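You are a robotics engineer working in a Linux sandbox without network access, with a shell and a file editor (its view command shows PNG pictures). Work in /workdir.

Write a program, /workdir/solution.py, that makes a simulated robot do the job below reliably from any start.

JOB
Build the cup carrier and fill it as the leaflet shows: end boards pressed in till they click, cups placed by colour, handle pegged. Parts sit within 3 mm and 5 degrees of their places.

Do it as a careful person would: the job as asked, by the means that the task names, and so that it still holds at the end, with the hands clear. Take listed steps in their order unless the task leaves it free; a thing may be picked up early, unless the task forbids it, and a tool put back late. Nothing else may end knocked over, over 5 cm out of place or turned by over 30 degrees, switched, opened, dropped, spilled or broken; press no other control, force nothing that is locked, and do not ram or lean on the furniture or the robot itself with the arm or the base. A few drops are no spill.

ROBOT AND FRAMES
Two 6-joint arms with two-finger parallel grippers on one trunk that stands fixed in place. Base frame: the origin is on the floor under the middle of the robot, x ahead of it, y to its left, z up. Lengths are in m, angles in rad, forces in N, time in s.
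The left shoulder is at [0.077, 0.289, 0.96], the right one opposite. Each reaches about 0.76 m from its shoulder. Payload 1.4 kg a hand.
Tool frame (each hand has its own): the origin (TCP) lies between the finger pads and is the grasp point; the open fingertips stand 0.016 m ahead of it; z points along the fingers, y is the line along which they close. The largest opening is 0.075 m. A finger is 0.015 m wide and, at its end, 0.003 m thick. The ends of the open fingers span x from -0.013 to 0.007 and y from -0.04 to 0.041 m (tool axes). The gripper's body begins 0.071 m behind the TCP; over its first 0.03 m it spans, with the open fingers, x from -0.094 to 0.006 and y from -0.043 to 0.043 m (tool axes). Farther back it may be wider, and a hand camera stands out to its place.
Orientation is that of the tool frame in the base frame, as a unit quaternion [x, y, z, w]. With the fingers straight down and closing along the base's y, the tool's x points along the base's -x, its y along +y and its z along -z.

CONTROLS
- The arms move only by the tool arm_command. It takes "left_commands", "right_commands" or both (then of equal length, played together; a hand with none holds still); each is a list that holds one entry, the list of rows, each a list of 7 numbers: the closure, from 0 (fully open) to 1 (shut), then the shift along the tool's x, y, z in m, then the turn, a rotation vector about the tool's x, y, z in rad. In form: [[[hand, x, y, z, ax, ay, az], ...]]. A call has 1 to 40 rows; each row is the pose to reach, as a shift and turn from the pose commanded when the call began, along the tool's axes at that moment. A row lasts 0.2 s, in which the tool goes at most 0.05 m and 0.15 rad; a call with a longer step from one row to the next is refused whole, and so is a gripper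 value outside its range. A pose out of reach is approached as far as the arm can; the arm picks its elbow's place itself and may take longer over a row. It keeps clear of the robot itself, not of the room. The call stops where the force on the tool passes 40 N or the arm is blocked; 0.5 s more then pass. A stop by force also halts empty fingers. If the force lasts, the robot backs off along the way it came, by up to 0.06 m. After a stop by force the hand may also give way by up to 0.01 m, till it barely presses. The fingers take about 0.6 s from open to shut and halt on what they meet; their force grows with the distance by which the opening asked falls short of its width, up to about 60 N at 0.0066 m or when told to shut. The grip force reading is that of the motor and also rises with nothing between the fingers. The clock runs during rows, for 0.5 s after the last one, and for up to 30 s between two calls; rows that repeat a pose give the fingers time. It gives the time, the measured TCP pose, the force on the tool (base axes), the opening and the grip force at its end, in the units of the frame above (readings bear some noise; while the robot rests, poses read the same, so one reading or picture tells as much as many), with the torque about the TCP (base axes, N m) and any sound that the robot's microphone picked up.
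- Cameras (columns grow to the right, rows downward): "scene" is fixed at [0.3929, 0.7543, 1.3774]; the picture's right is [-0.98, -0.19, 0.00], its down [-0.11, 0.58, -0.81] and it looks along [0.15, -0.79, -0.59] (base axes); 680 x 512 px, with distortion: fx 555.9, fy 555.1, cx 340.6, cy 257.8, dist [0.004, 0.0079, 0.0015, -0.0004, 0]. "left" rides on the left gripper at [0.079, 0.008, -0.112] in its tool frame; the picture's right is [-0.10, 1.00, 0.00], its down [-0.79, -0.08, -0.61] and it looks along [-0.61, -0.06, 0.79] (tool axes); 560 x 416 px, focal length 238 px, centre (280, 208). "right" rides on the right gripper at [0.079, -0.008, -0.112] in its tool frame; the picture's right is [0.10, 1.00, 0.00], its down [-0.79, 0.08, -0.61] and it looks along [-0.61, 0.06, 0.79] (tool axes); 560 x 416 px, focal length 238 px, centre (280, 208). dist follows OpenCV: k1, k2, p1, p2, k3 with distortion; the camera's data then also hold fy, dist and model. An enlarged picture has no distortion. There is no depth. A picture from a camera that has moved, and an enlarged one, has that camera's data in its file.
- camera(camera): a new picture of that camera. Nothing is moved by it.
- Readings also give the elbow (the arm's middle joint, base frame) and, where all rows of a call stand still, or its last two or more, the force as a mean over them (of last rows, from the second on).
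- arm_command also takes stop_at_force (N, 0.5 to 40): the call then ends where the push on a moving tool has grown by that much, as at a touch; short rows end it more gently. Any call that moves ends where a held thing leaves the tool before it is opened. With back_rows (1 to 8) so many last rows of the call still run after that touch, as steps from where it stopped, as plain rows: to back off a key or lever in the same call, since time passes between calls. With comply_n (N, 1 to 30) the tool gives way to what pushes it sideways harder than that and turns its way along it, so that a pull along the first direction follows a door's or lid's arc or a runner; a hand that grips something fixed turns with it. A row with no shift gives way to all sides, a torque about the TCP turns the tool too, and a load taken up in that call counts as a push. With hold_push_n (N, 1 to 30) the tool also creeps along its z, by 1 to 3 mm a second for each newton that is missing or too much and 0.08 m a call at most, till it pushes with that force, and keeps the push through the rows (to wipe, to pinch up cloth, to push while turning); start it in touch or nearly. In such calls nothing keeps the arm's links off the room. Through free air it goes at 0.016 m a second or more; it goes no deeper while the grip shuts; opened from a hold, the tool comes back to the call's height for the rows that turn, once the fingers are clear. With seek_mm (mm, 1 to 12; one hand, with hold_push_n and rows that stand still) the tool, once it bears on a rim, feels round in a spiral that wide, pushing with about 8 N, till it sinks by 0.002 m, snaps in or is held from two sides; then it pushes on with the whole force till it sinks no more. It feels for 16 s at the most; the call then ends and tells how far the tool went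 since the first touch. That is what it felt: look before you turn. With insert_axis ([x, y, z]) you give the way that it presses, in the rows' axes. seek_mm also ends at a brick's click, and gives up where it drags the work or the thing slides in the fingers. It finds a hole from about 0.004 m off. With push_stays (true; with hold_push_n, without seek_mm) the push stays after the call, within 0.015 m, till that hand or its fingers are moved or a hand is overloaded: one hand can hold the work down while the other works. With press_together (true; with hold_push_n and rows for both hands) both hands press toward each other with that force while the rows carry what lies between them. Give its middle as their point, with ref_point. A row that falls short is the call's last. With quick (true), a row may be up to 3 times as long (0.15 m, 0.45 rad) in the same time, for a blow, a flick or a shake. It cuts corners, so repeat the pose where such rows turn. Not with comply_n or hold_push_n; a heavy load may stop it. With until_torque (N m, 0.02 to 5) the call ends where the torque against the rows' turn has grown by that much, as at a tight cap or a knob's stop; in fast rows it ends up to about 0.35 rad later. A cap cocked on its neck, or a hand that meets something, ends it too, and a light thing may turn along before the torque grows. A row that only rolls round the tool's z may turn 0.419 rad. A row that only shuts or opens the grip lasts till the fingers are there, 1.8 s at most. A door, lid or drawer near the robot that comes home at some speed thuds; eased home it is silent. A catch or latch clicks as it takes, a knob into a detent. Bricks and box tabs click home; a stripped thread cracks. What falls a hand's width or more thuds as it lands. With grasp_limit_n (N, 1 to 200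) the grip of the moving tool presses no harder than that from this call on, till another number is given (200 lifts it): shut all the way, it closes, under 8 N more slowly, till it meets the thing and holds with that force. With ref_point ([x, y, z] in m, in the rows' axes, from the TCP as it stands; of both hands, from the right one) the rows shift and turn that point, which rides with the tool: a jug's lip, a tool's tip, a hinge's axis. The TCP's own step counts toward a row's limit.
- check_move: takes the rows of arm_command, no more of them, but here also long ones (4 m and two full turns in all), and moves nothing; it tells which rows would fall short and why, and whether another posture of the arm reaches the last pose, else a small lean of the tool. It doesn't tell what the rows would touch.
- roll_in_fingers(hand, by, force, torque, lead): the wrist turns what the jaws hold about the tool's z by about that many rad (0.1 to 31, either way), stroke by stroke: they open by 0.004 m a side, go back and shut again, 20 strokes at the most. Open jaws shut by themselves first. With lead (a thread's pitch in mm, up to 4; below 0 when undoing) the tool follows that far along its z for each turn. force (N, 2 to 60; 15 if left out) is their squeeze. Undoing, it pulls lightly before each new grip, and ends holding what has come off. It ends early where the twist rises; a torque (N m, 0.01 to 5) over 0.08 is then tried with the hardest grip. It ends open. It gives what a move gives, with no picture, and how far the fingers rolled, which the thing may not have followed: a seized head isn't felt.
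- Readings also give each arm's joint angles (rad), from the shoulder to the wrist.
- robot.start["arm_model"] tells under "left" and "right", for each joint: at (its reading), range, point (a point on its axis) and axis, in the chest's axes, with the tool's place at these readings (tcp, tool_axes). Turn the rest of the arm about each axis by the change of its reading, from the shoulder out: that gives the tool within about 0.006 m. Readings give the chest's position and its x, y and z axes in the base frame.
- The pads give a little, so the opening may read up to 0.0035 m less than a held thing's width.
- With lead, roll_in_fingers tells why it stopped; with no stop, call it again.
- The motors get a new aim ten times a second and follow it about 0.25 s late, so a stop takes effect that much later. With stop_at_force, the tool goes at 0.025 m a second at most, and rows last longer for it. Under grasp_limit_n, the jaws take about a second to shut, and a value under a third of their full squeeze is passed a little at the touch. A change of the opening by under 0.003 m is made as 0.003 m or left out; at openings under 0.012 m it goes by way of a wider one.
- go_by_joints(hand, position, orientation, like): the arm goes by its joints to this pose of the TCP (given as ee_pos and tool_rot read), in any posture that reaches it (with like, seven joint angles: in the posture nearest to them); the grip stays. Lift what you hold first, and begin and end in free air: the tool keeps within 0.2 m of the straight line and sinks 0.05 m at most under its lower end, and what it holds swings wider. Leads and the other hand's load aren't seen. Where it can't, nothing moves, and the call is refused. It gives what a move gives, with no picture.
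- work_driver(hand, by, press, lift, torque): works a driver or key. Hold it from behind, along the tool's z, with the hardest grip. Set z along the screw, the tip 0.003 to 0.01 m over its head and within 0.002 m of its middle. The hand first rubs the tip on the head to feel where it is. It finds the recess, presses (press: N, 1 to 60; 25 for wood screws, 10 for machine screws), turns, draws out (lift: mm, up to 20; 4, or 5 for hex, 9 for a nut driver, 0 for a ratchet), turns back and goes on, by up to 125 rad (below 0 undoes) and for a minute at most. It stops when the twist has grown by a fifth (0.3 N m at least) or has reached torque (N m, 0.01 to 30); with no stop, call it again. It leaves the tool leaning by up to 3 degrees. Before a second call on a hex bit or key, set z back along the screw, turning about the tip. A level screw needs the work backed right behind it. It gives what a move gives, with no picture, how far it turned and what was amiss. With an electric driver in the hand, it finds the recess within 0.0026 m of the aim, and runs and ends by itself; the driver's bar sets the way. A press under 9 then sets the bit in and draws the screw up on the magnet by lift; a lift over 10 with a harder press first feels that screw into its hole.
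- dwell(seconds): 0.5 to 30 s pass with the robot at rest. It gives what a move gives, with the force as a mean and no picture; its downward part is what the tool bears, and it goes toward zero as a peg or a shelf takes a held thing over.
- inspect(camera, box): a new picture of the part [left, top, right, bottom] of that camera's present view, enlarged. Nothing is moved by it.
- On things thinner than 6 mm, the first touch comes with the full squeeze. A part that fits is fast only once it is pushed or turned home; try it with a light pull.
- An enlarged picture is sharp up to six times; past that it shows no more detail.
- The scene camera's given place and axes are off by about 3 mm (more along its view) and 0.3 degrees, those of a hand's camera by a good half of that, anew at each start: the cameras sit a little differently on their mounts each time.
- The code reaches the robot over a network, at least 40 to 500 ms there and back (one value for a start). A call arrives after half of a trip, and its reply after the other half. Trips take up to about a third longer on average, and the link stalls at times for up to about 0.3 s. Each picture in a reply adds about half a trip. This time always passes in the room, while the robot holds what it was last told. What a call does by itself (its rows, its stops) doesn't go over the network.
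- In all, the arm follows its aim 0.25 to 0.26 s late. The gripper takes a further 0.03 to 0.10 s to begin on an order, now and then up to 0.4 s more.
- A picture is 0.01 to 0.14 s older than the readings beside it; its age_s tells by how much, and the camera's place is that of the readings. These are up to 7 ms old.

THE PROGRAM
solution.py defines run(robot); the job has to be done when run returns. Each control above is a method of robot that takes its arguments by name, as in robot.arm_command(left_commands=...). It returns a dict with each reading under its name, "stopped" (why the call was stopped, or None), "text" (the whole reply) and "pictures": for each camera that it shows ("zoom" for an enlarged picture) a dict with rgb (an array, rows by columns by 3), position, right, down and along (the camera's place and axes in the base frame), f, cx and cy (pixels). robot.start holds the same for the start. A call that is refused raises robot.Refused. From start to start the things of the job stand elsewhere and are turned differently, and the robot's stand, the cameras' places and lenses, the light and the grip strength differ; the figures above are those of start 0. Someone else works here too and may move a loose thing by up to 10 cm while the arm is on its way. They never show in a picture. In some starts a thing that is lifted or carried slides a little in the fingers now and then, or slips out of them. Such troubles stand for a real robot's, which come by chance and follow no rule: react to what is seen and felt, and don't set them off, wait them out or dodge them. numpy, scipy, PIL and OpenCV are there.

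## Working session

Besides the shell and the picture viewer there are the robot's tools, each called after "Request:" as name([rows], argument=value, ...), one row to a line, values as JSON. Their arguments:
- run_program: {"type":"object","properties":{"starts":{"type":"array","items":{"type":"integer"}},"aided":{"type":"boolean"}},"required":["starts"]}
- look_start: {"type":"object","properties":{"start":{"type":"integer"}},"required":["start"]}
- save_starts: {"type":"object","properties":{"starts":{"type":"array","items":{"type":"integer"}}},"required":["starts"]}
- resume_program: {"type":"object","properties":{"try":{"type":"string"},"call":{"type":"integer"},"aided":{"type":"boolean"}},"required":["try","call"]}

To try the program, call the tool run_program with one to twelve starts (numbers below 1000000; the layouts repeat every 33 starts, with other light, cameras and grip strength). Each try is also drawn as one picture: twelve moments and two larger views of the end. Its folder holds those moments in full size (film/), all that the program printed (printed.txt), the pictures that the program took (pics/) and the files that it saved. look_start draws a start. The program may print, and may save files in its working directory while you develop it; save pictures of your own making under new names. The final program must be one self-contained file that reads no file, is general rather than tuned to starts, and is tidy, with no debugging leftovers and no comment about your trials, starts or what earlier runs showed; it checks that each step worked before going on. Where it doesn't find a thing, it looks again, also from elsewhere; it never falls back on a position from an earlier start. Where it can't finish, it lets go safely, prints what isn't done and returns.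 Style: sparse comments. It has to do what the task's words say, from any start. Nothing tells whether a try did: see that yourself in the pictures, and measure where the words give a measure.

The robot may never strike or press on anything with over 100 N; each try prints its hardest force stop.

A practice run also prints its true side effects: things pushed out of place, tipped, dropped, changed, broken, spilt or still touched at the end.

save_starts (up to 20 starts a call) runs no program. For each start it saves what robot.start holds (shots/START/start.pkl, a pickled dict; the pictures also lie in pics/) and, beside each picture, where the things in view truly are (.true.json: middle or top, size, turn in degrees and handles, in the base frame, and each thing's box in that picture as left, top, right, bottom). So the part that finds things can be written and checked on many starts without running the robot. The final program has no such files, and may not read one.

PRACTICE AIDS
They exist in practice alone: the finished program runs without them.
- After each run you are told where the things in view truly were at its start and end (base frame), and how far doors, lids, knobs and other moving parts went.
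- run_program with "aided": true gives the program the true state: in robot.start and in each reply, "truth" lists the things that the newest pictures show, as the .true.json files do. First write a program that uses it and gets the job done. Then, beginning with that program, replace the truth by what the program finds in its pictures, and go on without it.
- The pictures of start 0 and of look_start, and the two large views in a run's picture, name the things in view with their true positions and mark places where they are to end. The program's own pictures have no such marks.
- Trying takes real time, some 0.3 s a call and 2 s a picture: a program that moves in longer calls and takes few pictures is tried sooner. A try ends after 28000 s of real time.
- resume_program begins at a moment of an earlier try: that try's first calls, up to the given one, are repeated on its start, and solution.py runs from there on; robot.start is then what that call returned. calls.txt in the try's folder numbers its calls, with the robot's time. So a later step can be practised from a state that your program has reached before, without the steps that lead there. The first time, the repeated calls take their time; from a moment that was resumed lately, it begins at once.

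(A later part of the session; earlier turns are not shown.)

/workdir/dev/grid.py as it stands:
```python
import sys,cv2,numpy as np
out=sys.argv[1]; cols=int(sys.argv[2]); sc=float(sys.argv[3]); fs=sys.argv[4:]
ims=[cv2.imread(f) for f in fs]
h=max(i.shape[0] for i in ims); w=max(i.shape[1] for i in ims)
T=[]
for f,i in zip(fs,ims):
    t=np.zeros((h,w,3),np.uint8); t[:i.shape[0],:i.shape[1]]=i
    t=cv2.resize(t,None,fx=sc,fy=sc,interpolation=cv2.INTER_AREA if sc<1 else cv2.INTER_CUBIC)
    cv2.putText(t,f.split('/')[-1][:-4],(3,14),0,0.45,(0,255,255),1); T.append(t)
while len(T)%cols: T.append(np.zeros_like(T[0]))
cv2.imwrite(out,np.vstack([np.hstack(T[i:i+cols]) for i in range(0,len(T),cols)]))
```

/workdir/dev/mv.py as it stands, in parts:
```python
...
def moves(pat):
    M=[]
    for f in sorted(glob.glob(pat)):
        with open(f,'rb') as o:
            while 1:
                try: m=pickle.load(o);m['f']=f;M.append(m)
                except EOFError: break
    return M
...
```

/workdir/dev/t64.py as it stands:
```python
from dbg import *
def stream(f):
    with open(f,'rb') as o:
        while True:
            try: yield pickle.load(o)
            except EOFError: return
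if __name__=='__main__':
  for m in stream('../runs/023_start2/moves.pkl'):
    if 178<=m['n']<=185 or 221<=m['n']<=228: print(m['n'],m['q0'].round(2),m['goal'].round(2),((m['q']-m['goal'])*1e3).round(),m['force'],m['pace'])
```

```bash
cd /workdir/runs; for s in 61 62 63; do echo == $s; grep -nE "UPSET|PLAN|SALVAGE|combed|again [a-z]|shut|giving|drag " 031_start$s/log.txt | tail -16 | cut -c1-220; cat 031_start$s/printed.txt | tail -5; done; ls -d 0*/ | wc -l
```

```text
== 61
97:135 239s UPSET the long slat slid in the fingers
99:135 239s PLAN long slat left True 2.5 [  -1.     0.    52.4   -0.  -178.7   -0. ] None 0.028382587694358724 [0.5666 0.8979 1.286  0.8775 1.5635 1.4638]
117:158 270s drag 9.8 9.8 None
118:158 270s PLAN cross slat left True 4.8 [ 26.5   0.   43.5   0.  175.    0. ] 0.01298135941752929 0.01284536027822634 [ 0.6023  0.8507  1.3714  0.7693  1.5825 -0.0757]
123:165 285s shut 0.007 [-0.9 -1.  -0.8  0.1 -0.2  0.4]
126:167 290s UPSET the cross slat slipped out of the left hand
128:171 294s again cross slat 1 0.39 [0.283  0.3304 0.751 ]
130:174 299s again cross slat 2 0.4 [0.2972 0.3224 0.751 ]
132:176 304s again cross slat 3 0.48 [0.2835 0.3303 0.751 ]
134:176 304s combed 0.83 [299.3 322.7 761.  -54.4  10.8 -14.6]
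136:179 316s again cross slat 4 0.38 [0.2996 0.3203 0.751 ]
138:181 323s again cross slat 5 0.38 [0.2996 0.3203 0.751 ]
140:181 323s combed 0.83 [298.6 321.9 759.9  11.7  79.7 143.4]
141:181 323s SALVAGE cross slat 2 left [ 40.  -16.   21.    0.  127.3 127.3] 0.004565757336997283 5.127405242408909
146:188 344s shut 0.0 [ 1.   2.6 -2.9 -0.9 -0.2  0.6]
147:191 349s UPSET the cross slat was missed
the long slat slid in the fingers
the cross slat slipped out of the left hand
the cross slat was missed
giving up: the cross slat is out of reach
not put in: cross slat, cross slat, end board, end board, green cup, green cup, blue cup, blue cup, white cup, white cup, handle bar, peg, peg
== 62
17:32 27s PLAN long slat left True 3.6 [ -4.8   0.   45.3   0.  160.    0. ] 0.013342072590184493 0.020028669371561586 [ 0.4901  1.1373  0.8748  0.8255  1.5632 -0.0852]
22:41 70s shut 0.0051 [ 1.8 -0.5  1.   0.2 -0.  -0.1]
48:73 119s drag 15.7 11.5 (array([545.2,  43.2, 730. ,  -0. ,   0. , 149.4]), array([420. ,  20. , 730. ,  -0. ,   0. ,  89.4]), 'long slat', 'left')
54:83 138s shut 0.0051 [-0.8  0.  -1.  -0.1 -0.3 -0.2]
59:91 160s PLAN long slat left True 4.0 [ -4.8   0.   45.3   0.  160.    0. ] 0.013342072590194442 0.020006126481539238 [ 0.6968  0.653   1.7802  0.5145  1.2945 -0.8834]
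64:99 175s shut 0.0051 [ 1.3 -0.2  1.2  0.1  0.2 -0.1]
81:120 211s PLAN long slat left True 4.1 [ -4.8   0.   45.3   0.  160.    0. ] 0.013957220466331254 0.02000612648153894 [ 0.538   1.0421  1.0489  0.9051  1.2597 -1.0433]
86:129 228s shut 0.0049 [ 0.4  0.6  0.8 -0.   0.3  0.1]
89:131 233s UPSET the long slat slipped out of the left hand
91:135 237s again long slat 1 0.0 [0.5826 0.2256 0.8303]
93:138 243s again long slat 2 0.0 [0.5826 0.2256 0.8303]
95:140 247s again long slat 3 0.0 [0.5826 0.2256 0.8303]
97:140 247s combed 0.81 [576.1 200.2 733.   90.    0.9   0.9]
99:143 259s again long slat 4 0.0 [0.5826 0.2256 0.8303]
101:146 265s again long slat 5 0.0 [0.5826 0.2256 0.8303]
103:146 265s combed 0.78 [576.5 198.9 733.   90.    0.7   0.7]
the long slat slipped out of the left hand
giving up: the long slat is out of reach
not put in: long slat, cross slat, cross slat, end board, end board, green cup, green cup, blue cup, blue cup, white cup, white cup, handle bar, peg, peg
== 63
75:109 195s PLAN long slat left True 3.3 [  0.8   0.   44.    0.  180.    0. ] 0.013922484524921484 0.020008110715361238 [ 0.7368  0.9955  1.1511  1.0332  1.5719 -0.7753]
80:117 208s shut 0.005 [ 0.7  0.1  1.6  0.1 -0.1  0.1]
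99:140 243s drag 8.5 8.5 None
100:140 243s PLAN cross slat left True 5.0 [ 26.5   0.   43.5   0.  175.    0. ] 0.012974533344548964 0.013146361793578242 [0.5418 0.9328 1.2298 0.9328 1.629  0.5978]
105:148 258s shut 0.0068 [ 0.2 -0.6  1.   0.2  0.1  0. ]
129:177 298s drag 9.6 9.6 None
130:177 298s PLAN cross slat left False 8.2 [-65.8   0.   37.9   0.  135.    0. ] 0.01007880397769524 0.03 [-0.3095  0.4841  2.4428 -0.528   1.6133  0.0631]
135:185 313s shut 0.0068 [-0.1  0.5 -1.  -0.2 -0.3  0.1]
138:187 319s UPSET the cross slat slipped out of the left hand
140:191 323s again cross slat 1 0.63 [0.709  0.2881 0.751 ]
142:195 331s again cross slat 2 0.5 [0.5187 0.3163 0.751 ]
144:197 334s again cross slat 3 0.55 [0.5177 0.3166 0.751 ]
146:197 334s combed 0.85 [517.8 315.4 761.1  22.1  71.4 131.5]
148:199 346s again cross slat 4 0.55 [0.5177 0.3166 0.751 ]
150:203 356s again cross slat 5 0.51 [0.5259 0.3205 0.751 ]
152:203 356s combed 0.86 [519.7 313.7 760.  -54.8  16.8 -30.1]
the cross slat slipped out of the left hand
giving up: the cross slat is out of reach
not put in: cross slat, end board, end board, green cup, green cup, blue cup, blue cup, white cup, white cup, handle bar, peg, peg
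104
```

```bash
cd /workdir/runs; for d in 02[3-9]_* 03*_*; do n=$(grep -c "slipped out" $d/log.txt 2>/dev/null); m=$(grep -c "slid in" $d/log.txt 2>/dev/null); if [ "$n" != "0" -o "$m" != "0" ]; then echo "$d: $(grep -E 'UPSET.*(slipped out|slid in)' $d/log.txt | sed 's/.*UPSET the //; s/ in the fingers//; s/ out of the / out /' | tr '\n' ';')"; fi; done 2>/dev/null
```

```text
023_start1: cross slat slipped out left hand;
023_start10: cross slat slipped out left hand;
023_start15: green cup slipped out right hand;
023_start2: cross slat slid;
023_start4: long slat slipped out left hand;
024_start1: 
024_start14: 
024_start5: 
025_start2: 
026_start2: 
027_start1: cross slat slid;
027_start12: cross slat slid;
027_start15: end board slid;blue cup slipped out right hand;
027_start21: green cup slipped out right hand;
027_start4: end board slid;end board slid;
030_start51: end board slid;blue cup slipped out right hand;blue cup slipped out right hand;
030_start58: white cup slipped out right hand;white cup slipped out right hand;
031_start1: peg slipped out right hand;
031_start21: white cup slipped out right hand;
031_start4: blue cup slipped out right hand;
031_start61: long slat slid;cross slat slipped out left hand;
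031_start62: long slat slipped out left hand;
031_start63: cross slat slipped out left hand;
031_start64: end board slid;end board slid;
031_start65: handle bar slid;
```

```bash
cd /workdir/runs; for s in 65; do echo == $s; awk '/PLAN handle bar/{f=1} f' 031_start$s/log.txt | cut -c1-250 | head -60; done; echo; echo == 21; tail -12 031_start21/log.txt | cut -c1-250; grep -E "drag |rake" 031_start21/log.txt | cut -c1-250
```

```text
== 65
645 1179s PLAN handle bar left True 7.8 [-117.7    0.    10.7    0.   138.     0. ] 0.022500004196701506 0.005947120024061999 [ 0.4765  0.1583  2.2059  0.1638  1.0606 -0.5902]
646 1183s travel left [5, 2, 5]
650 1200s look [1.8] [0.8] 9 [ 3.5 -3.4  0.7  0.3  0.2 -0.2] [0.79, 1.2] 0.81 [0.81]
652 1201s look [3.3] [0.34] 55 [ 8.  -8.4  8.2  0.2  0.5  0.5] [0.13, 0.22, 0.4] 0.16 [0.16]
652 1201s UPSET the handle bar is not where it was
652 1201s checkpoint
653 1201s again handle bar 1 0.58 [ 0.6429 -0.2479  0.738 ]
653 1201s travel right [0, 1, 0]
655 1208s again handle bar 2 0.17 [ 0.4845 -0.2032  0.738 ]
655 1208s travel right [0, 1, 0]
657 1214s again handle bar 3 0.0 [ 0.5967 -0.1232  0.738 ]
657 1214s fallen [31.1 28.7 28.1 27.6 27.2 26.4 26.2 26.2 26.1 26. ]
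657 1214s combed 0.68 [ 578.1 -124.6  759.8   13.4    3.6  -75.7]
657 1214s travel right [0, 1, 0]
660 1226s again handle bar 4 0.71 [ 0.594  -0.1223  0.738 ]
660 1226s rake 14.9 (array([ 594. , -122.3,  738. ,   -0. ,   -0. ,   96.2]), array([ 559.3, -113.2,  738. ,   -0. ,   -0. ,   54.2]), 'right', array([ 0.085 ,  1.1857,  0.9318,  0.5885,  1.3292, -0.4977]))
661 1233s travel right [0, 1, 0]
663 1237s look [2.5] [0.82] 5 [-0.6  1.2 -0.8 -0.   0.9  0. ] [1.07, 1.23] 0.82 [0.82]
668 1249s again handle bar 1 0.47 [ 0.6191 -0.2766  0.738 ]
668 1249s travel right [0, 2, 1]
671 1258s again handle bar 2 0.06 [ 0.6186 -0.2758  0.738 ]
671 1258s travel right [0, 1, 0]
673 1264s again handle bar 3 0.4 [ 0.5393 -0.1524  0.738 ]
673 1264s fallen [37.  36.2 35.  34.8 34.5 34.2 34.  33.6 33.2 33. ]
673 1264s combed 0.74 [ 535.3 -122.9  756.1  -66.3  -77.3   49.7]
673 1264s travel right [0, 1, 0]
676 1276s again handle bar 4 0.65 [ 0.549  -0.1167  0.738 ]
676 1276s checkpoint
676 1276s PLAN handle bar right True 7.4 [-108.8    0.    10.5  180.    -0.     0. ] 0.022499999969686657 0.005267891207853587 [0.3128 0.6079 1.4745 1.0745 1.6033 1.6034]
677 1281s travel right [0, 1, 0]
680 1293s look [1.0] [0.83] 3 [ 1.3  0.5  1.6  0.2 -0.2  0. ] [1.24, 1.25] 0.85 [0.85]
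682 1295s look [1.9] [0.89] 0 [-0.4  0.   1.4  0.  -0.1  0. ] [1.33, 1.33] 0.89 [0.89]
683 1298s at [ 0.2 -3.1  1.2  0.7 -0.  -0.1]
684 1300s shut 0.013 [ 0.9 -2.9  1.2  0.6  0.  -0.2]
685 1302s travel right [5, 2, 2]
688 1312s watch 3.3 1518 [ 0.3022 -0.0382 -0.21  ]
688 1312s travel left [1, 2, 1]
693 1325s reconsidered [  0.   -0.1   4.9   0.1 -15.3  -0. ] [  2.4  -0.2   2.1  -0.3 -20.6   0.1] 0.65 0.85
693 1325s look [1.7, 1.5] [0.86, 0.78] 6 [ 0.   0.1 -1.5 -0.1 -0.  -0.1] [-1.3  0.3 -1.3 -0.3 -0.2  0.3] [0.83, 1.04, 1.09] 0.86 [0.86, 0.86]
693 1325s      seen [-247.5   -1.   -39.2   -0.9   20.7   -0.3] [-2.6  0.  -0.5] [  2.1  -0.2   2.7  -0.3 -20.4   0.1]
693 1325s UPSET the handle bar slid in the fingers
693 1325s checkpoint
693 1325s PLAN handle bar right False 7.9 [-111.7    0.    12.3  177.2   -0.    31.9] None 0.023559385054272464 [-0.747   0.4865  2.4735  0.2804  1.2566  1.3497]
693 1325s travel right [1, 2, 1]
697 1336s look [1.8] [0.84] 1 [ 1.1  1.  -0.4 -0.1  0.  -0. ] [1.26, 1.27] 0.86 [0.86]
704 1347s look [1.9] [0.86] 3 [-0.3  1.3  3.3 -0.  -0.1 -0.1] [1.29, 1.29] 0.87 [0.87]
704 1347s checkpoint
704 1347s PLAN handle bar right True 5.6 [-108.8    0.    10.5  180.    -0.     0. ] 0.022500000730530156 0.005267891207853438 [0.3031 0.5943 1.4851 1.0789 1.5994 1.5936]
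705 1348s travel right [0, 1, 0]
707 1351s look [1.0] [0.82] 1 [-0.   1.   0.4 -0.1 -0.   0. ] [1.25, 1.26] 0.87 [0.87]
709 1352s look [2.0] [0.84] 0 [-0.1 -0.8  0.2  0.2 -0.1 -0. ] [1.27, 1.28] 0.89 [0.89]
710 1355s at [ 1.   0.5 -1.  -0.5  0.3  0. ]
711 1357s shut 0.013 [ 1.6 -1.1  0.2 -0.1  0.3  0. ]
712 1359s travel right [1, 2, 0]
714 1365s watch 2.9 2295 [ 0.3016 -0.0407 -0.2115]
716 1365s look [1.7, 1.5] [0.88, 0.78] 5 [-0.8  0.2 -0.8 -0.1 -0.1 -0.1] [-0.8  0.6 -0.3 -0.1  0.   0.1] [1.27, 1.26] 0.86 [0.88, 0.84]
716 1365s      seen [-238.5   -0.3    0.3   -0.4   -0.1   -0.1] [-1.8  0.6 -0.4] [-1.8 -0.2  0.7 -0.4 -0.1  0.2]
716 1365s watch 2.6 2295 [ 0.3002 -0.0421 -0.212 ]
719 1370s look [1.7, 1.5] [0.88, 0.78] 4 [ 0.1 -0.3 -0.3 -0.1 -0.  -0. ] [-0.3 -0.2 -0.2 -0.   0.  -0. ] [1.26, 1.26] 0.87 [0.88, 0.84]
719 1370s      seen [-224.4    0.6   -2.6    0.1   -0.2   -0. ] [ 2.  -1.3  0.7] [-1.9 -0.1  0.9 -0.4  0.   0.2]

== 21
729 1331s travel right [0, 1, 0]
732 1337s look [1.7, 1.8] [0.83, 0.83] 11 [ 0.7 -1.6  0.6  0.3  0.4 -0.1] [ 1.   0.4  0.   0.4  0.1 -0.4] [1.15, 1.26] 0.87 [0.87, 0.88]
732 1337s review [('long slat', 0.6), ('long slat', 1.0), ('long slat', 0.3), ('cross slat', 0.5), ('cross slat', 0.7), ('end board', 0.4), ('end board', 0.5), ('green cup', 1.1), ('green cup', 0.8), ('blue cup', 0.2), ('blue cup', 1.0), ('white cup'
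732 1337s checkpoint
732 1337s rake inf None
732 1337s rake inf None
732 1337s rake inf None
732 1337s rake 23.5 (array([739.3, -33. , 738. ,  -0. ,  -0. , 101.8]), array([717.5, -43.5, 738. ,   0. ,  -0. , -50.2]), 'left', array([ 0.3368,  1.4252,  0.7369,  0.0041,  1.3173, -1.422 ]))
732 1337s drag 15.4 15.4 None
732 1337s travel left [0, 1, 0]
733 1352s travel right [0, 1, 0]
734 1357s end 1617 206
64 112s drag 19.4 15.8 (array([551.3,  17.8, 730. ,  -0. ,  -0. , 166.8]), array([520. ,  40. , 730. ,   0. ,  -0. , 106.8]), 'long slat', 'left')
81 154s drag 11.7 11.7 None
113 213s drag 8.0 8.0 None
143 268s drag 15.0 14.7 (array([521.9,  39.4, 730. ,   0. ,   0. , 107.2]), array([460. ,  20. , 730. ,  -0. ,  -0. ,  92.2]), 'long slat', 'left')
160 300s drag 10.7 10.7 None
195 362s drag 11.8 11.8 None
253 465s drag 9.9 9.9 None
296 543s drag 4.9 4.9 None
340 625s drag 68.7 58.1 (array([467.1,  19.8, 730. ,   0. ,  -0. ,  93.1]), array([500. ,  40. , 730. ,  -0. ,   0. ,  48.1]), 'end board', 'left')
356 668s drag 54.3 54.3 None
711 1282s rake inf None
711 1282s rake inf None
711 1282s rake inf None
711 1282s rake 24.2 (array([739.3, -33. , 738. ,  -0. ,  -0. , 101.8]), array([717.5, -43.5, 738. ,   0. ,  -0. , -50.2]), 'left', array([ 0.3431,  1.4513,  0.6857,  0.0268,  1.3316, -1.4117]))
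711 1282s drag 19.0 9.7 (array([505.8,  37.6, 730. ,   0. ,   0. ,  49.8]), array([460. ,  60. , 730. ,  -0. ,   0. ,  79.8]), 'end board', 'left')
732 1337s rake inf None
732 1337s rake inf None
732 1337s rake inf None
732 1337s rake 23.5 (array([739.3, -33. , 738. ,  -0. ,  -0. , 101.8]), array([717.5, -43.5, 738. ,   0. ,  -0. , -50.2]), 'left', array([ 0.3368,  1.4252,  0.7369,  0.0041,  1.3173, -1.422 ]))
732 1337s drag 15.4 15.4 None
```

```bash
cd /workdir/runs; grep -nE "reply" 031_start64/log.txt | cut -c1-330 | head -20; grep -n "review" 031_start47/log.txt | cut -c1-400; cd ../dev; python t74.py 031 2>&1 | cut -c1-300 | head -40
```

```text
203:275 491s    reply left heard: snap
239:318 558s    reply left heard: snap
504:650 1208s    reply right stops so far: 1, the hardest at 63 N | stopped in row 3 (right hand): the force on the tool passed its limit at 63 N (the readings are from after the stop); the commanded pose is now the measured one
508:651 1212s    reply right stops so far: 1, the hardest at 63 N
510:652 1214s    reply right stops so far: 1, the hardest at 63 N
511:653 1218s    reply right stops so far: 1, the hardest at 63 N
513:656 1221s    reply right stops so far: 1, the hardest at 63 N
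514:657 1223s    reply right stops so far: 1, the hardest at 63 N
515:658 1230s    reply right stops so far: 1, the hardest at 63 N
516:659 1231s    reply right stops so far: 1, the hardest at 63 N
520:661 1235s    reply right stops so far: 1, the hardest at 63 N
522:662 1239s    reply right stops so far: 1, the hardest at 63 N
524:664 1241s    reply right stops so far: 1, the hardest at 63 N
526:666 1243s    reply right stops so far: 1, the hardest at 63 N
528:667 1245s    reply right stops so far: 1, the hardest at 63 N
530:668 1247s    reply right stops so far: 1, the hardest at 63 N
532:669 1250s    reply left stops so far: 1, the hardest at 63 N
533:670 1256s    reply left stops so far: 1, the hardest at 63 N
535:671 1258s    reply right stops so far: 1, the hardest at 63 N
536:672 1267s    reply right stops so far: 1, the hardest at 63 N
457:594 1033s review [('long slat', 0.8), ('long slat', 0.8), ('long slat', 0.7), ('cross slat', 0.4), ('cross slat', 0.6), ('end board', 0.7), ('end board', 0.5), ('green cup', 0.6), ('green cup', 1.5), ('blue cup', 1.6), ('blue cup', 2.3), ('white cup', 0.8), ('white cup', 1.2)]
484:622 1068s review [('long slat', 0.9), ('long slat', 0.6), ('long slat', 0.8), ('cross slat', 0.2), ('cross slat', 0.5), ('end board', 0.8), ('end board', 0.6), ('green cup', 0.4), ('green cup', 1.6), ('blue cup', 1.5), ('blue cup', 0.8), ('white cup', 1.0), ('white cup', 1.3)]
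501:642 1119s review [('long slat', 0.7), ('long slat', 0.6), ('long slat', 1.0), ('cross slat', 0.2), ('cross slat', 0.6), ('end board', 1.0), ('end board', 0.7), ('green cup', 0.8), ('green cup', 1.7), ('blue cup', 1.3), ('blue cup', 0.9), ('white cup', 0.9), ('white cup', 1.2)]
518:662 1163s review [('long slat', 1.2), ('long slat', 0.9), ('long slat', 5.3), ('cross slat', 0.4), ('cross slat', 0.4), ('end board', 1.0), ('end board', 0.6), ('green cup', 0.9), ('green cup', 1.7), ('blue cup', 2.0), ('blue cup', 0.6), ('white cup', 1.1), ('white cup', 1.6)]
823:1033 1714s review [('long slat', 4.8), ('long slat', 0.9), ('long slat', 1.1), ('cross slat', 1.0), ('cross slat', 0.9), ('end board', 0.9), ('end board', 0.6), ('green cup', 0.9), ('green cup', 2.2), ('blue cup', 1.0), ('blue cup', 0.6), ('white cup', 1.2), ('white cup', 1.4), ('handle bar', 1.6), ('peg', 1.4), ('peg', 3.0)]
031_start1 g1.5/1.4 g0.8/1.3 w0.9/1.0 w1.8/1.2 b1.4/1.7 b1.0/0.4 bar1.2/1.4 peg1.6/1.5t1 peg0.8/1.2t2
031_start4 g1.7/2.1 g0.5/1.0 w1.2/0.8 w0.2/0.6 b0.5/0.3 b1.6/1.0 bar1.0/0.8 peg0.8/0.6t2 peg0.9/1.0
031_start21 g1.6/1.1 g1.0/0.7 w1.5/1.6 w2.0/1.4 b0.6/1.0 b0.6/0.2
031_start39 g1.5/1.0 g0.7/1.5 w0.8/0.7 w1.1/0.7 b1.2/0.8 b0.4/1.2 bar1.2/0.3 peg0.4/0.4t1 peg0.7/0.6
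031_start40 g1.2/1.5 g0.5/0.2 w1.2/0.6 w1.2/0.7 b1.1/0.7 b1.6/0.6 bar1.3/1.4 peg1.4/1.2 peg0.5/1.3t2
031_start47 g1.0/2.2 g0.6/0.8 w1.6/1.2 w0.4/0.5 b2.1/3.2 b1.1/0.5 bar0.3/1.2 peg1.6/1.8t3 peg0.8/2.1t3
031_start59 g2.1/1.9 g1.6/1.8 w1.4/1.6 w1.4/1.3 b0.3/0.6 b1.1/0.9 bar1.3/1.6 peg1.2/1.1 peg2.2/1.8
031_start61 
031_start62 
031_start63 
031_start64 g1.6/1.5 g1.0/1.2 w0.8/0.8 w1.0/0.4 b2.2/1.7 b1.2/0.9 bar0.7/0.6 peg1.5/1.2t2 peg1.0/0.7t2
031_start65 b0.9/1.2 ard0.9/44.5 ard0.7/44.5 ard1.2/44.5 g1.2/1.5 ard1.1/44.5
```

```bash
cd /workdir/runs; awk '/PLAN handle bar/{f=1} f' 031_start65/log.txt | cut -c1-250 | sed -n '61,110p'; echo ==64; sed -n '494,512p' 031_start64/log.txt | cut -c1-260;  cat 031_start64/printed.txt
```

```text
720 1372s      again [-221.6    0.8   -0.3    0.4   -0.3    0.2] [ 2.   0.1 -0.6]
721 1374s      in [-217.    -0.9   -0.5   -0.4    0.1   -0. ] [ 2.2 -1.6 -0.3]
722 1377s      shaken [-215.3   -0.6   -0.2   -0.2    0.5    0.2] [ 3.  -2.1  1. ]
724 1377s look [1.7, 1.5] [0.88, 0.78] 4 [-0.3 -0.6 -0.1 -0.1 -0.1 -0. ] [-0.5 -0.1  0.2 -0.   0.  -0.1] [1.26, 1.27] 0.87 [0.88, 0.85]
724 1377s      seen [-216.     0.7   -0.3   -0.3    0.6    0.2] [ 3.  -2.1  1. ] [-1.9 -0.1  0.9 -0.4  0.   0.2]
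727 1379s look [1.7, 1.5] [0.89, 0.78] 4 [ 1.2  0.3  0.2 -0.1 -0.  -0. ] [ 0.2 -0.4 -0.1  0.1  0.1  0. ] [1.26, 1.26] 0.87 [0.89, 0.84]
727 1379s      seen [-220.9   -0.8   -0.5    0.     0.3    0.5] [-0.3  0.   0.3] [-1.9 -0.1  0.9 -0.3  0.1  0.2]
728 1382s      again [-222.7   -0.6    0.8   -0.    -0.1   -0.1] [-0.8  0.4 -0.3]
729 1383s      in [-217.4   -0.6   -1.3    0.1   -0.1   -0.2] [ 2.7 -1.5  0.1]
730 1386s      shaken [-213.8    0.8   -2.1    0.4    0.4    0.1] [-2.   0.4 -0.6]
732 1386s look [1.7, 1.5] [0.88, 0.78] 4 [-0.2  0.  -0.1 -0.1 -0.  -0.1] [-0.1  0.  -0.1  0.   0.   0. ] [1.26, 1.26] 0.86 [0.88, 0.84]
732 1386s      seen [-214.2    0.7   -1.6    0.3    0.2    0.2] [-2.   0.4 -0.6] [-2.  -0.1  0.9 -0.4  0.3  0.2]
732 1386s watch 1.5 1540 [ 0.1942  0.0766 -0.1375]
732 1386s travel left [0, 1, 0]
736 1398s look [1.7, 1.5] [0.31, 0.32] 30 [ 0.4  1.4  2.9 -0.  -0.1  0.1] [ 4.6 -5.   0.2  0.4  0.6 -0.1] [0.71, 0.69, 0.72] 0.82 [0.88, 0.78]
738 1409s UPSET the base is not where it was
738 1409s checkpoint
739 1409s again base 1 0.0 [ 0.4047 -0.0276  0.737 ]
739 1409s travel left [0, 1, 0]
741 1419s again base 2 0.42 [0.3634 0.1281 0.737 ]
741 1419s travel left [0, 1, 0]
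743 1427s again base 3 0.42 [0.3635 0.1287 0.737 ]
743 1427s travel left [0, 1, 0]
745 1434s again base 4 0.42 [0.364  0.1291 0.737 ]
745 1434s travel left [0, 1, 0]
747 1443s again base 5 0.42 [0.364  0.1291 0.737 ]
747 1443s travel left [0, 1, 0]
749 1450s again base 6 0.42 [0.3651 0.1282 0.737 ]
749 1450s travel left [0, 1, 0]
751 1459s again base 7 0.43 [0.3639 0.129  0.737 ]
751 1459s travel left [0, 1, 0]
753 1466s again base 8 0.43 [0.3639 0.129  0.737 ]
753 1466s travel left [0, 1, 0]
756 1477s    reply right heard: thud
757 1480s travel right [0, 1, 0]
758 1485s end 1802 255
==64
640 1184s travel left [0, 1, 0]
641 1190s watch 6.0 1565 [-0.0043  0.3362 -0.1545]
641 1190s travel right [0, 1, 0]
644 1196s look [3.2, 4.0] [0.81, 0.77] 26 [ 1.  -0.6  1.1 -0.   0.3 -0.1] [ 0.6 -0.6  0.5 -0.1  0.   0.3] [1.2, 1.17] 0.82 [0.84, 0.8]
644 1196s      seen [0.2 0.6 0.  0.  0.  0. ] [-1.1  0.5 -0.4] [0. 0. 0. 0. 0. 0.]
644 1196s checkpoint
644 1196s PLAN handle bar right False 8.4 [  0.8   0.   10.5   0.  180.    0. ] 0.022499995832024222 0.022499999999999742 [0.0673 0.7099 1.8221 0.5375 1.5375 0.0234]
645 1200s travel right [0, 1, 0]
647 1204s look [1.3] [0.88] 5 [-2.4  2.5  1.8 -0.3 -0.2  0. ] [0.52, 1.32] 0.88 [0.88]
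649 1206s look [1.4] [0.88] 14 [ 0.4  4.5  6.1 -0.1  0.   0. ] [0.29, 0.45, 1.32] 0.88 [0.88]
650 1208s    reply right stops so far: 1, the hardest at 63 N | stopped in row 3 (right hand): the force on the tool passed its limit at 63 N (the readings are from after the stop); the commanded pose is now the measured one
650 1208s UPSET the right arm was stopped: stopped in row 3 (right hand): the force on the tool passed its limit at 63 N (the readings are from after the stop); the commanded pose is now the measured one
650 1208s checkpoint
650 1208s rake 14.1 (array([ 595.9, -331.5,  738. ,   -0. ,   -0. ,   86.5]), array([ 561.7, -342.2,  738. ,   -0. ,   -0. ,  -51.5]), 'right', array([ 0.0616,  1.1674,  0.913 ,  0.6234,  1.1503, -0.8163]))
651 1212s    reply right stops so far: 1, the hardest at 63 N
651 1212s travel right [1, 2, 0]
652 1214s    reply right stops so far: 1, the hardest at 63 N
653 1218s    reply right stops so far: 1, the hardest at 63 N
655 1219s look [1.5] [0.88] 14 [-3.6 -4.7 -3.8  0.2 -0.  -0.3] [0.48, 0.48, 1.32] 0.88 [0.88]
the end board slid in the fingers
the end board slid in the fingers
the white cup is not where it was
the right arm was stopped: stopped in row 3 (right hand): the force on the tool passed its limit at 63 N (the readings are from after the stop); the commanded pose is now the measured one
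the carrier is built, filled and pegged
```

```bash
cd /workdir/dev; cat t74.py; python grid.py v/a.png 3 1 ../runs/031_start65/look0650.jpg ../runs/031_start65/look0652.jpg ../runs/031_start65/look0657.jpg; ls ../runs/031_start65/look07*.jpg | tail -12
```

```text
from t64 import *
import os
def final(r):
    L=list(stream(f'{r}/truth.pkl'));last=L[-1];T={}
    for tr in last['truth']:
        for t in tr:T[t['name'],tuple(t['centre'])]=t
    T=list(T.values());b=[t for t in T if t['name']=='carrier base'][0]
    B=flat(*b['centre'][:2],b['yaw']*DEG,0)
    # refine yaw from the wooden parts and pegs
    def loc(B,t):return apply(inv(B),t['centre'])
    nom={'tall tea cup':[(x,y) for x in(-62,0,62) for y in(-31,31)],'long slat':[(0,y) for y in(-62,0,62)],'cross slat':[(x,0) for x in(-31,31)],'end board':[(x,0) for x in(-93,93)],'handle bar':[(0,0)],'handle peg':[(-107,0),(107,0)],'carrier base':[(0,0)]}
    def off(B,t):
        d=loc(B,t)[:2]*1e3-np.array(nom[t['name']]);return d[norm(d,axis=1).argmin()]
    W=[t for t in T if t['name'] in('long slat','cross slat','end board','carrier base') and norm(off(B,t))<5]
    x=least_squares(lambda x:np.r_[np.concatenate([off(B@flat(x[0]*1e-3,x[1]*1e-3,x[2]*DEG,0),t) for t in W]),x],np.zeros(3)).x
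    B=B@flat(x[0]*1e-3,x[1]*1e-3,x[2]*DEG,0)
    E=[e for e in last['est'] if e[3]];EB=E[0][1];out=[]
    for t in T:
        if t['name'] in('tall tea cup','handle bar','handle peg') and norm(off(B,t))<9:
            e=min(E,key=lambda e:norm(e[2]-t['centre']));p=apply(inv(EB),e[2])[:2]*1e3*np.sign(EB[:2,0]@B[:2,0]);d=p-np.array(nom[t['name']]);d=d[norm(d,axis=1).argmin()]
            out.append(f"{e[0].split()[0][0] if 'cup' in e[0] else e[0][-3:]}{norm(off(B,t)):.1f}/{norm(d):.1f}"+(f"t{t['tilt']}" if t['tilt'] else ''))
    return ' '.join(out)
if __name__=='__main__':
  for r in sorted(glob.glob(f'../runs/{sys.argv[1]}_*'),key=lambda s:int(s.split('start')[1])): print(r[8:],final(r))
../runs/031_start65/look0724.jpg
../runs/031_start65/look0727.jpg
../runs/031_start65/look0732.jpg
../runs/031_start65/look0736.jpg
../runs/031_start65/look0739.jpg
../runs/031_start65/look0741.jpg
../runs/031_start65/look0743.jpg
../runs/031_start65/look0745.jpg
../runs/031_start65/look0747.jpg
../runs/031_start65/look0749.jpg
../runs/031_start65/look0751.jpg
../runs/031_start65/look0753.jpg
```

```bash
cd /workdir/dev; r=../runs/031_start65; python grid.py v/a.png 3 1 $r/look0650.jpg $r/look0652.jpg $r/look0657.jpg $r/look0741.jpg $r/look0745.jpg $r/look0749.jpg; python grid.py v/b.png 1 1 $r/look0732.jpg $r/look0736.jpg; cat t86.py
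```

```text
from t64 import *
r,a,b,name=sys.argv[1],int(sys.argv[2]),int(sys.argv[3]),sys.argv[4]
for e in stream(f'../runs/{r}/truth.pkl'):
    if a<=e['n']<=b:
        s=e['est'][e['subject']]
        T={(t['name'],tuple(t['centre'])):t for tr in e['truth'] for t in tr}.values()
        print(e['n'],s[0],np.round(s[2],3),round(yaw_of(s[1])/DEG,1),[(t['centre'],t['yaw'],t['tilt']) for t in T if name in t['name']])
```

View /workdir/dev/v/a.png

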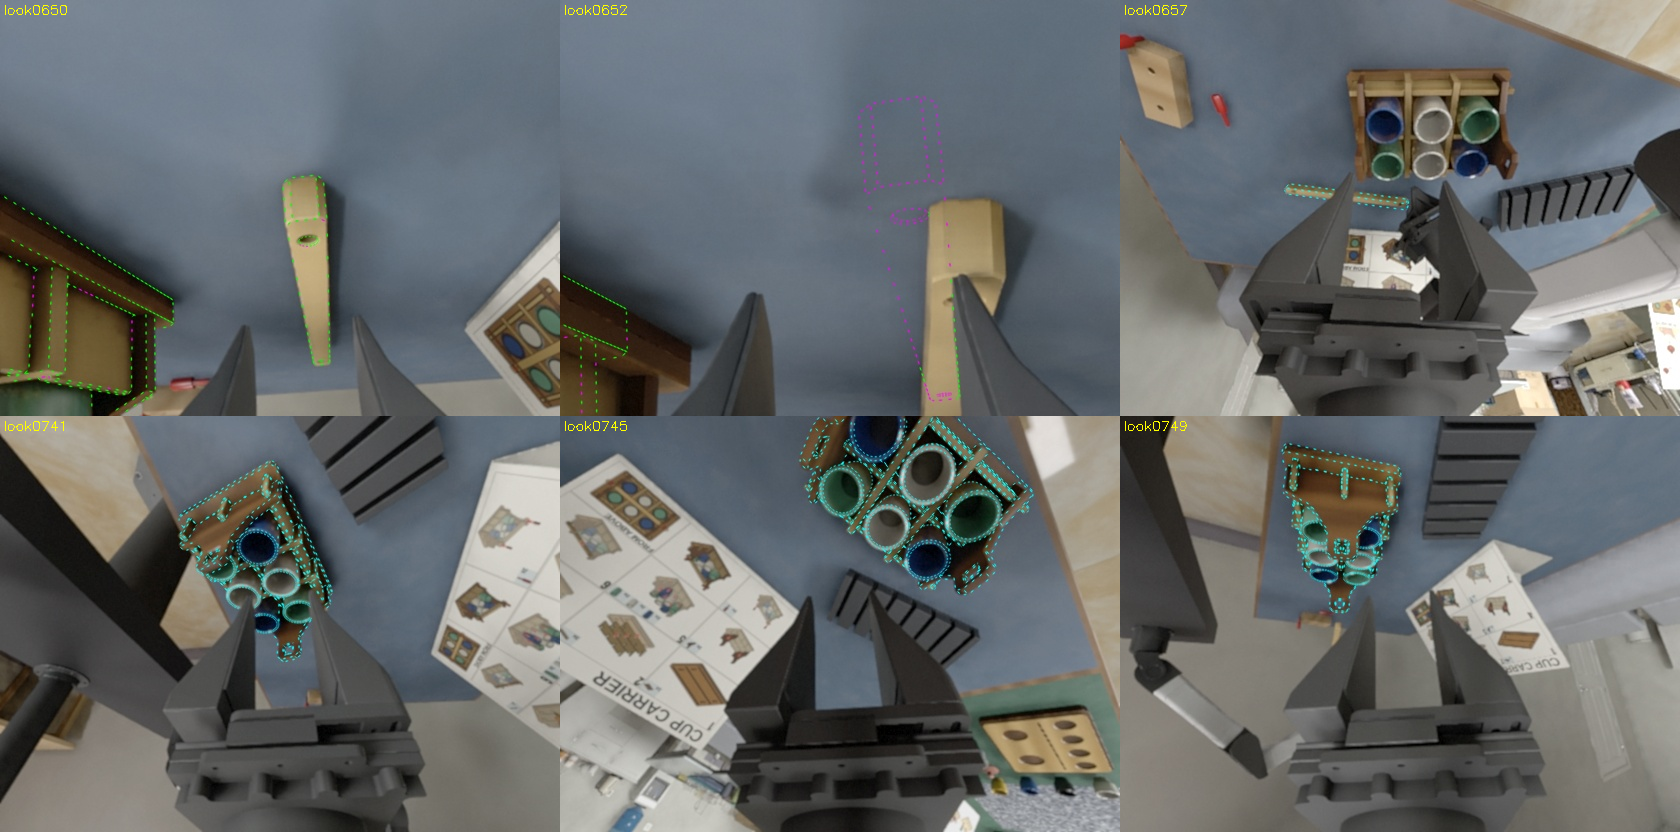

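View /workdir/dev/v/b.png

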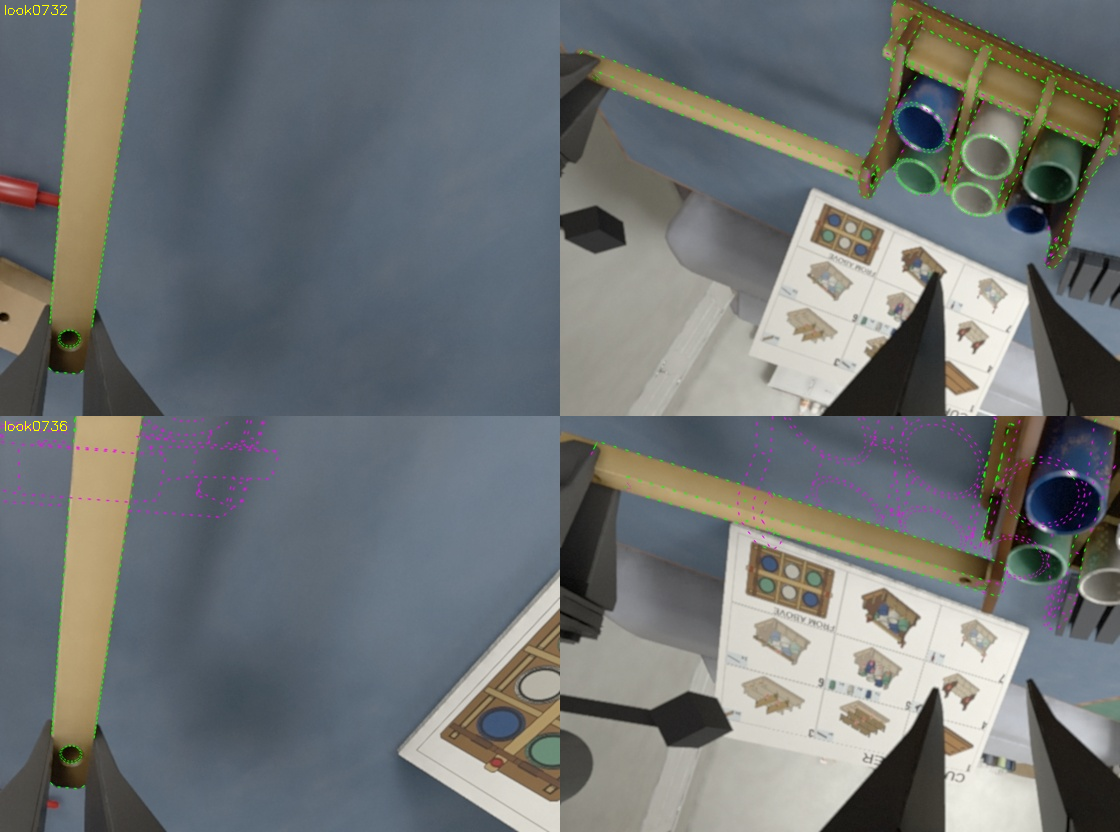

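```bash
cd /workdir/dev; python t86.py 031_start65 640 665 bar; python t86.py 031_start64 640 660 bar; python - <<'E'
from t64 import *
for e in stream('../runs/031_start64/moves.pkl'):
    if 644<=e['n']<=651: print(e['n'],e['q0'],e['q'],e['goal'],e['force'])
E
r=../runs/031_start64; python grid.py v/a.png 3 1 $r/look0647.jpg $r/look0649.jpg $r/look0655.jpg
```

```text
641 blue cup [ 0.393 -0.093  0.78 ] -43.1 [([0.596, -0.134, 0.738], 95.0, 0)]
645 base [ 0.405 -0.024  0.737] 107.2 [([0.596, -0.134, 0.738], 95.0, 0)]
650 handle bar [ 0.597 -0.123  0.738] -83.9 [([0.596, -0.134, 0.738], 95.0, 0)]
652 handle bar [ 0.608 -0.122  0.738] -80.4 [([0.596, -0.134, 0.738], 95.0, 0)]
663 handle bar [ 0.595 -0.124  0.738] 96.8 [([0.596, -0.135, 0.738], 95.0, 0)]
644 green cup [0.34  0.077 0.78 ] -107.3 [([0.595, -0.321, 0.738], -92.0, 0)]
647 handle bar [ 0.589 -0.332  0.738] 86.5 [([0.595, -0.321, 0.738], -92.0, 0)]
649 handle bar [ 0.596 -0.331  0.738] 86.5 [([0.595, -0.321, 0.738], -92.0, 0)]
655 handle bar [ 0.59  -0.329  0.738] 87.7 [([0.592, -0.321, 0.738], -92.0, 0)]
646 [ 0.2391  0.2416  2.0763  0.3104  0.8811 -0.5454] [ 0.0416  1.2194  0.6287  1.2153  1.524  -1.5214] [ 0.0415  1.2334  0.6064  1.2264  1.5292 -1.5194] [-5.7  0.2  0. ]
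648 [ 0.0416  1.2194  0.6287  1.2153  1.524  -1.5214] [ 0.0315  1.3     0.5246  1.2367  1.5316 -1.5217] [ 0.0312  1.2993  0.5167  1.2476  1.5334 -1.5213] [-3.6 -0.2  0. ]
```

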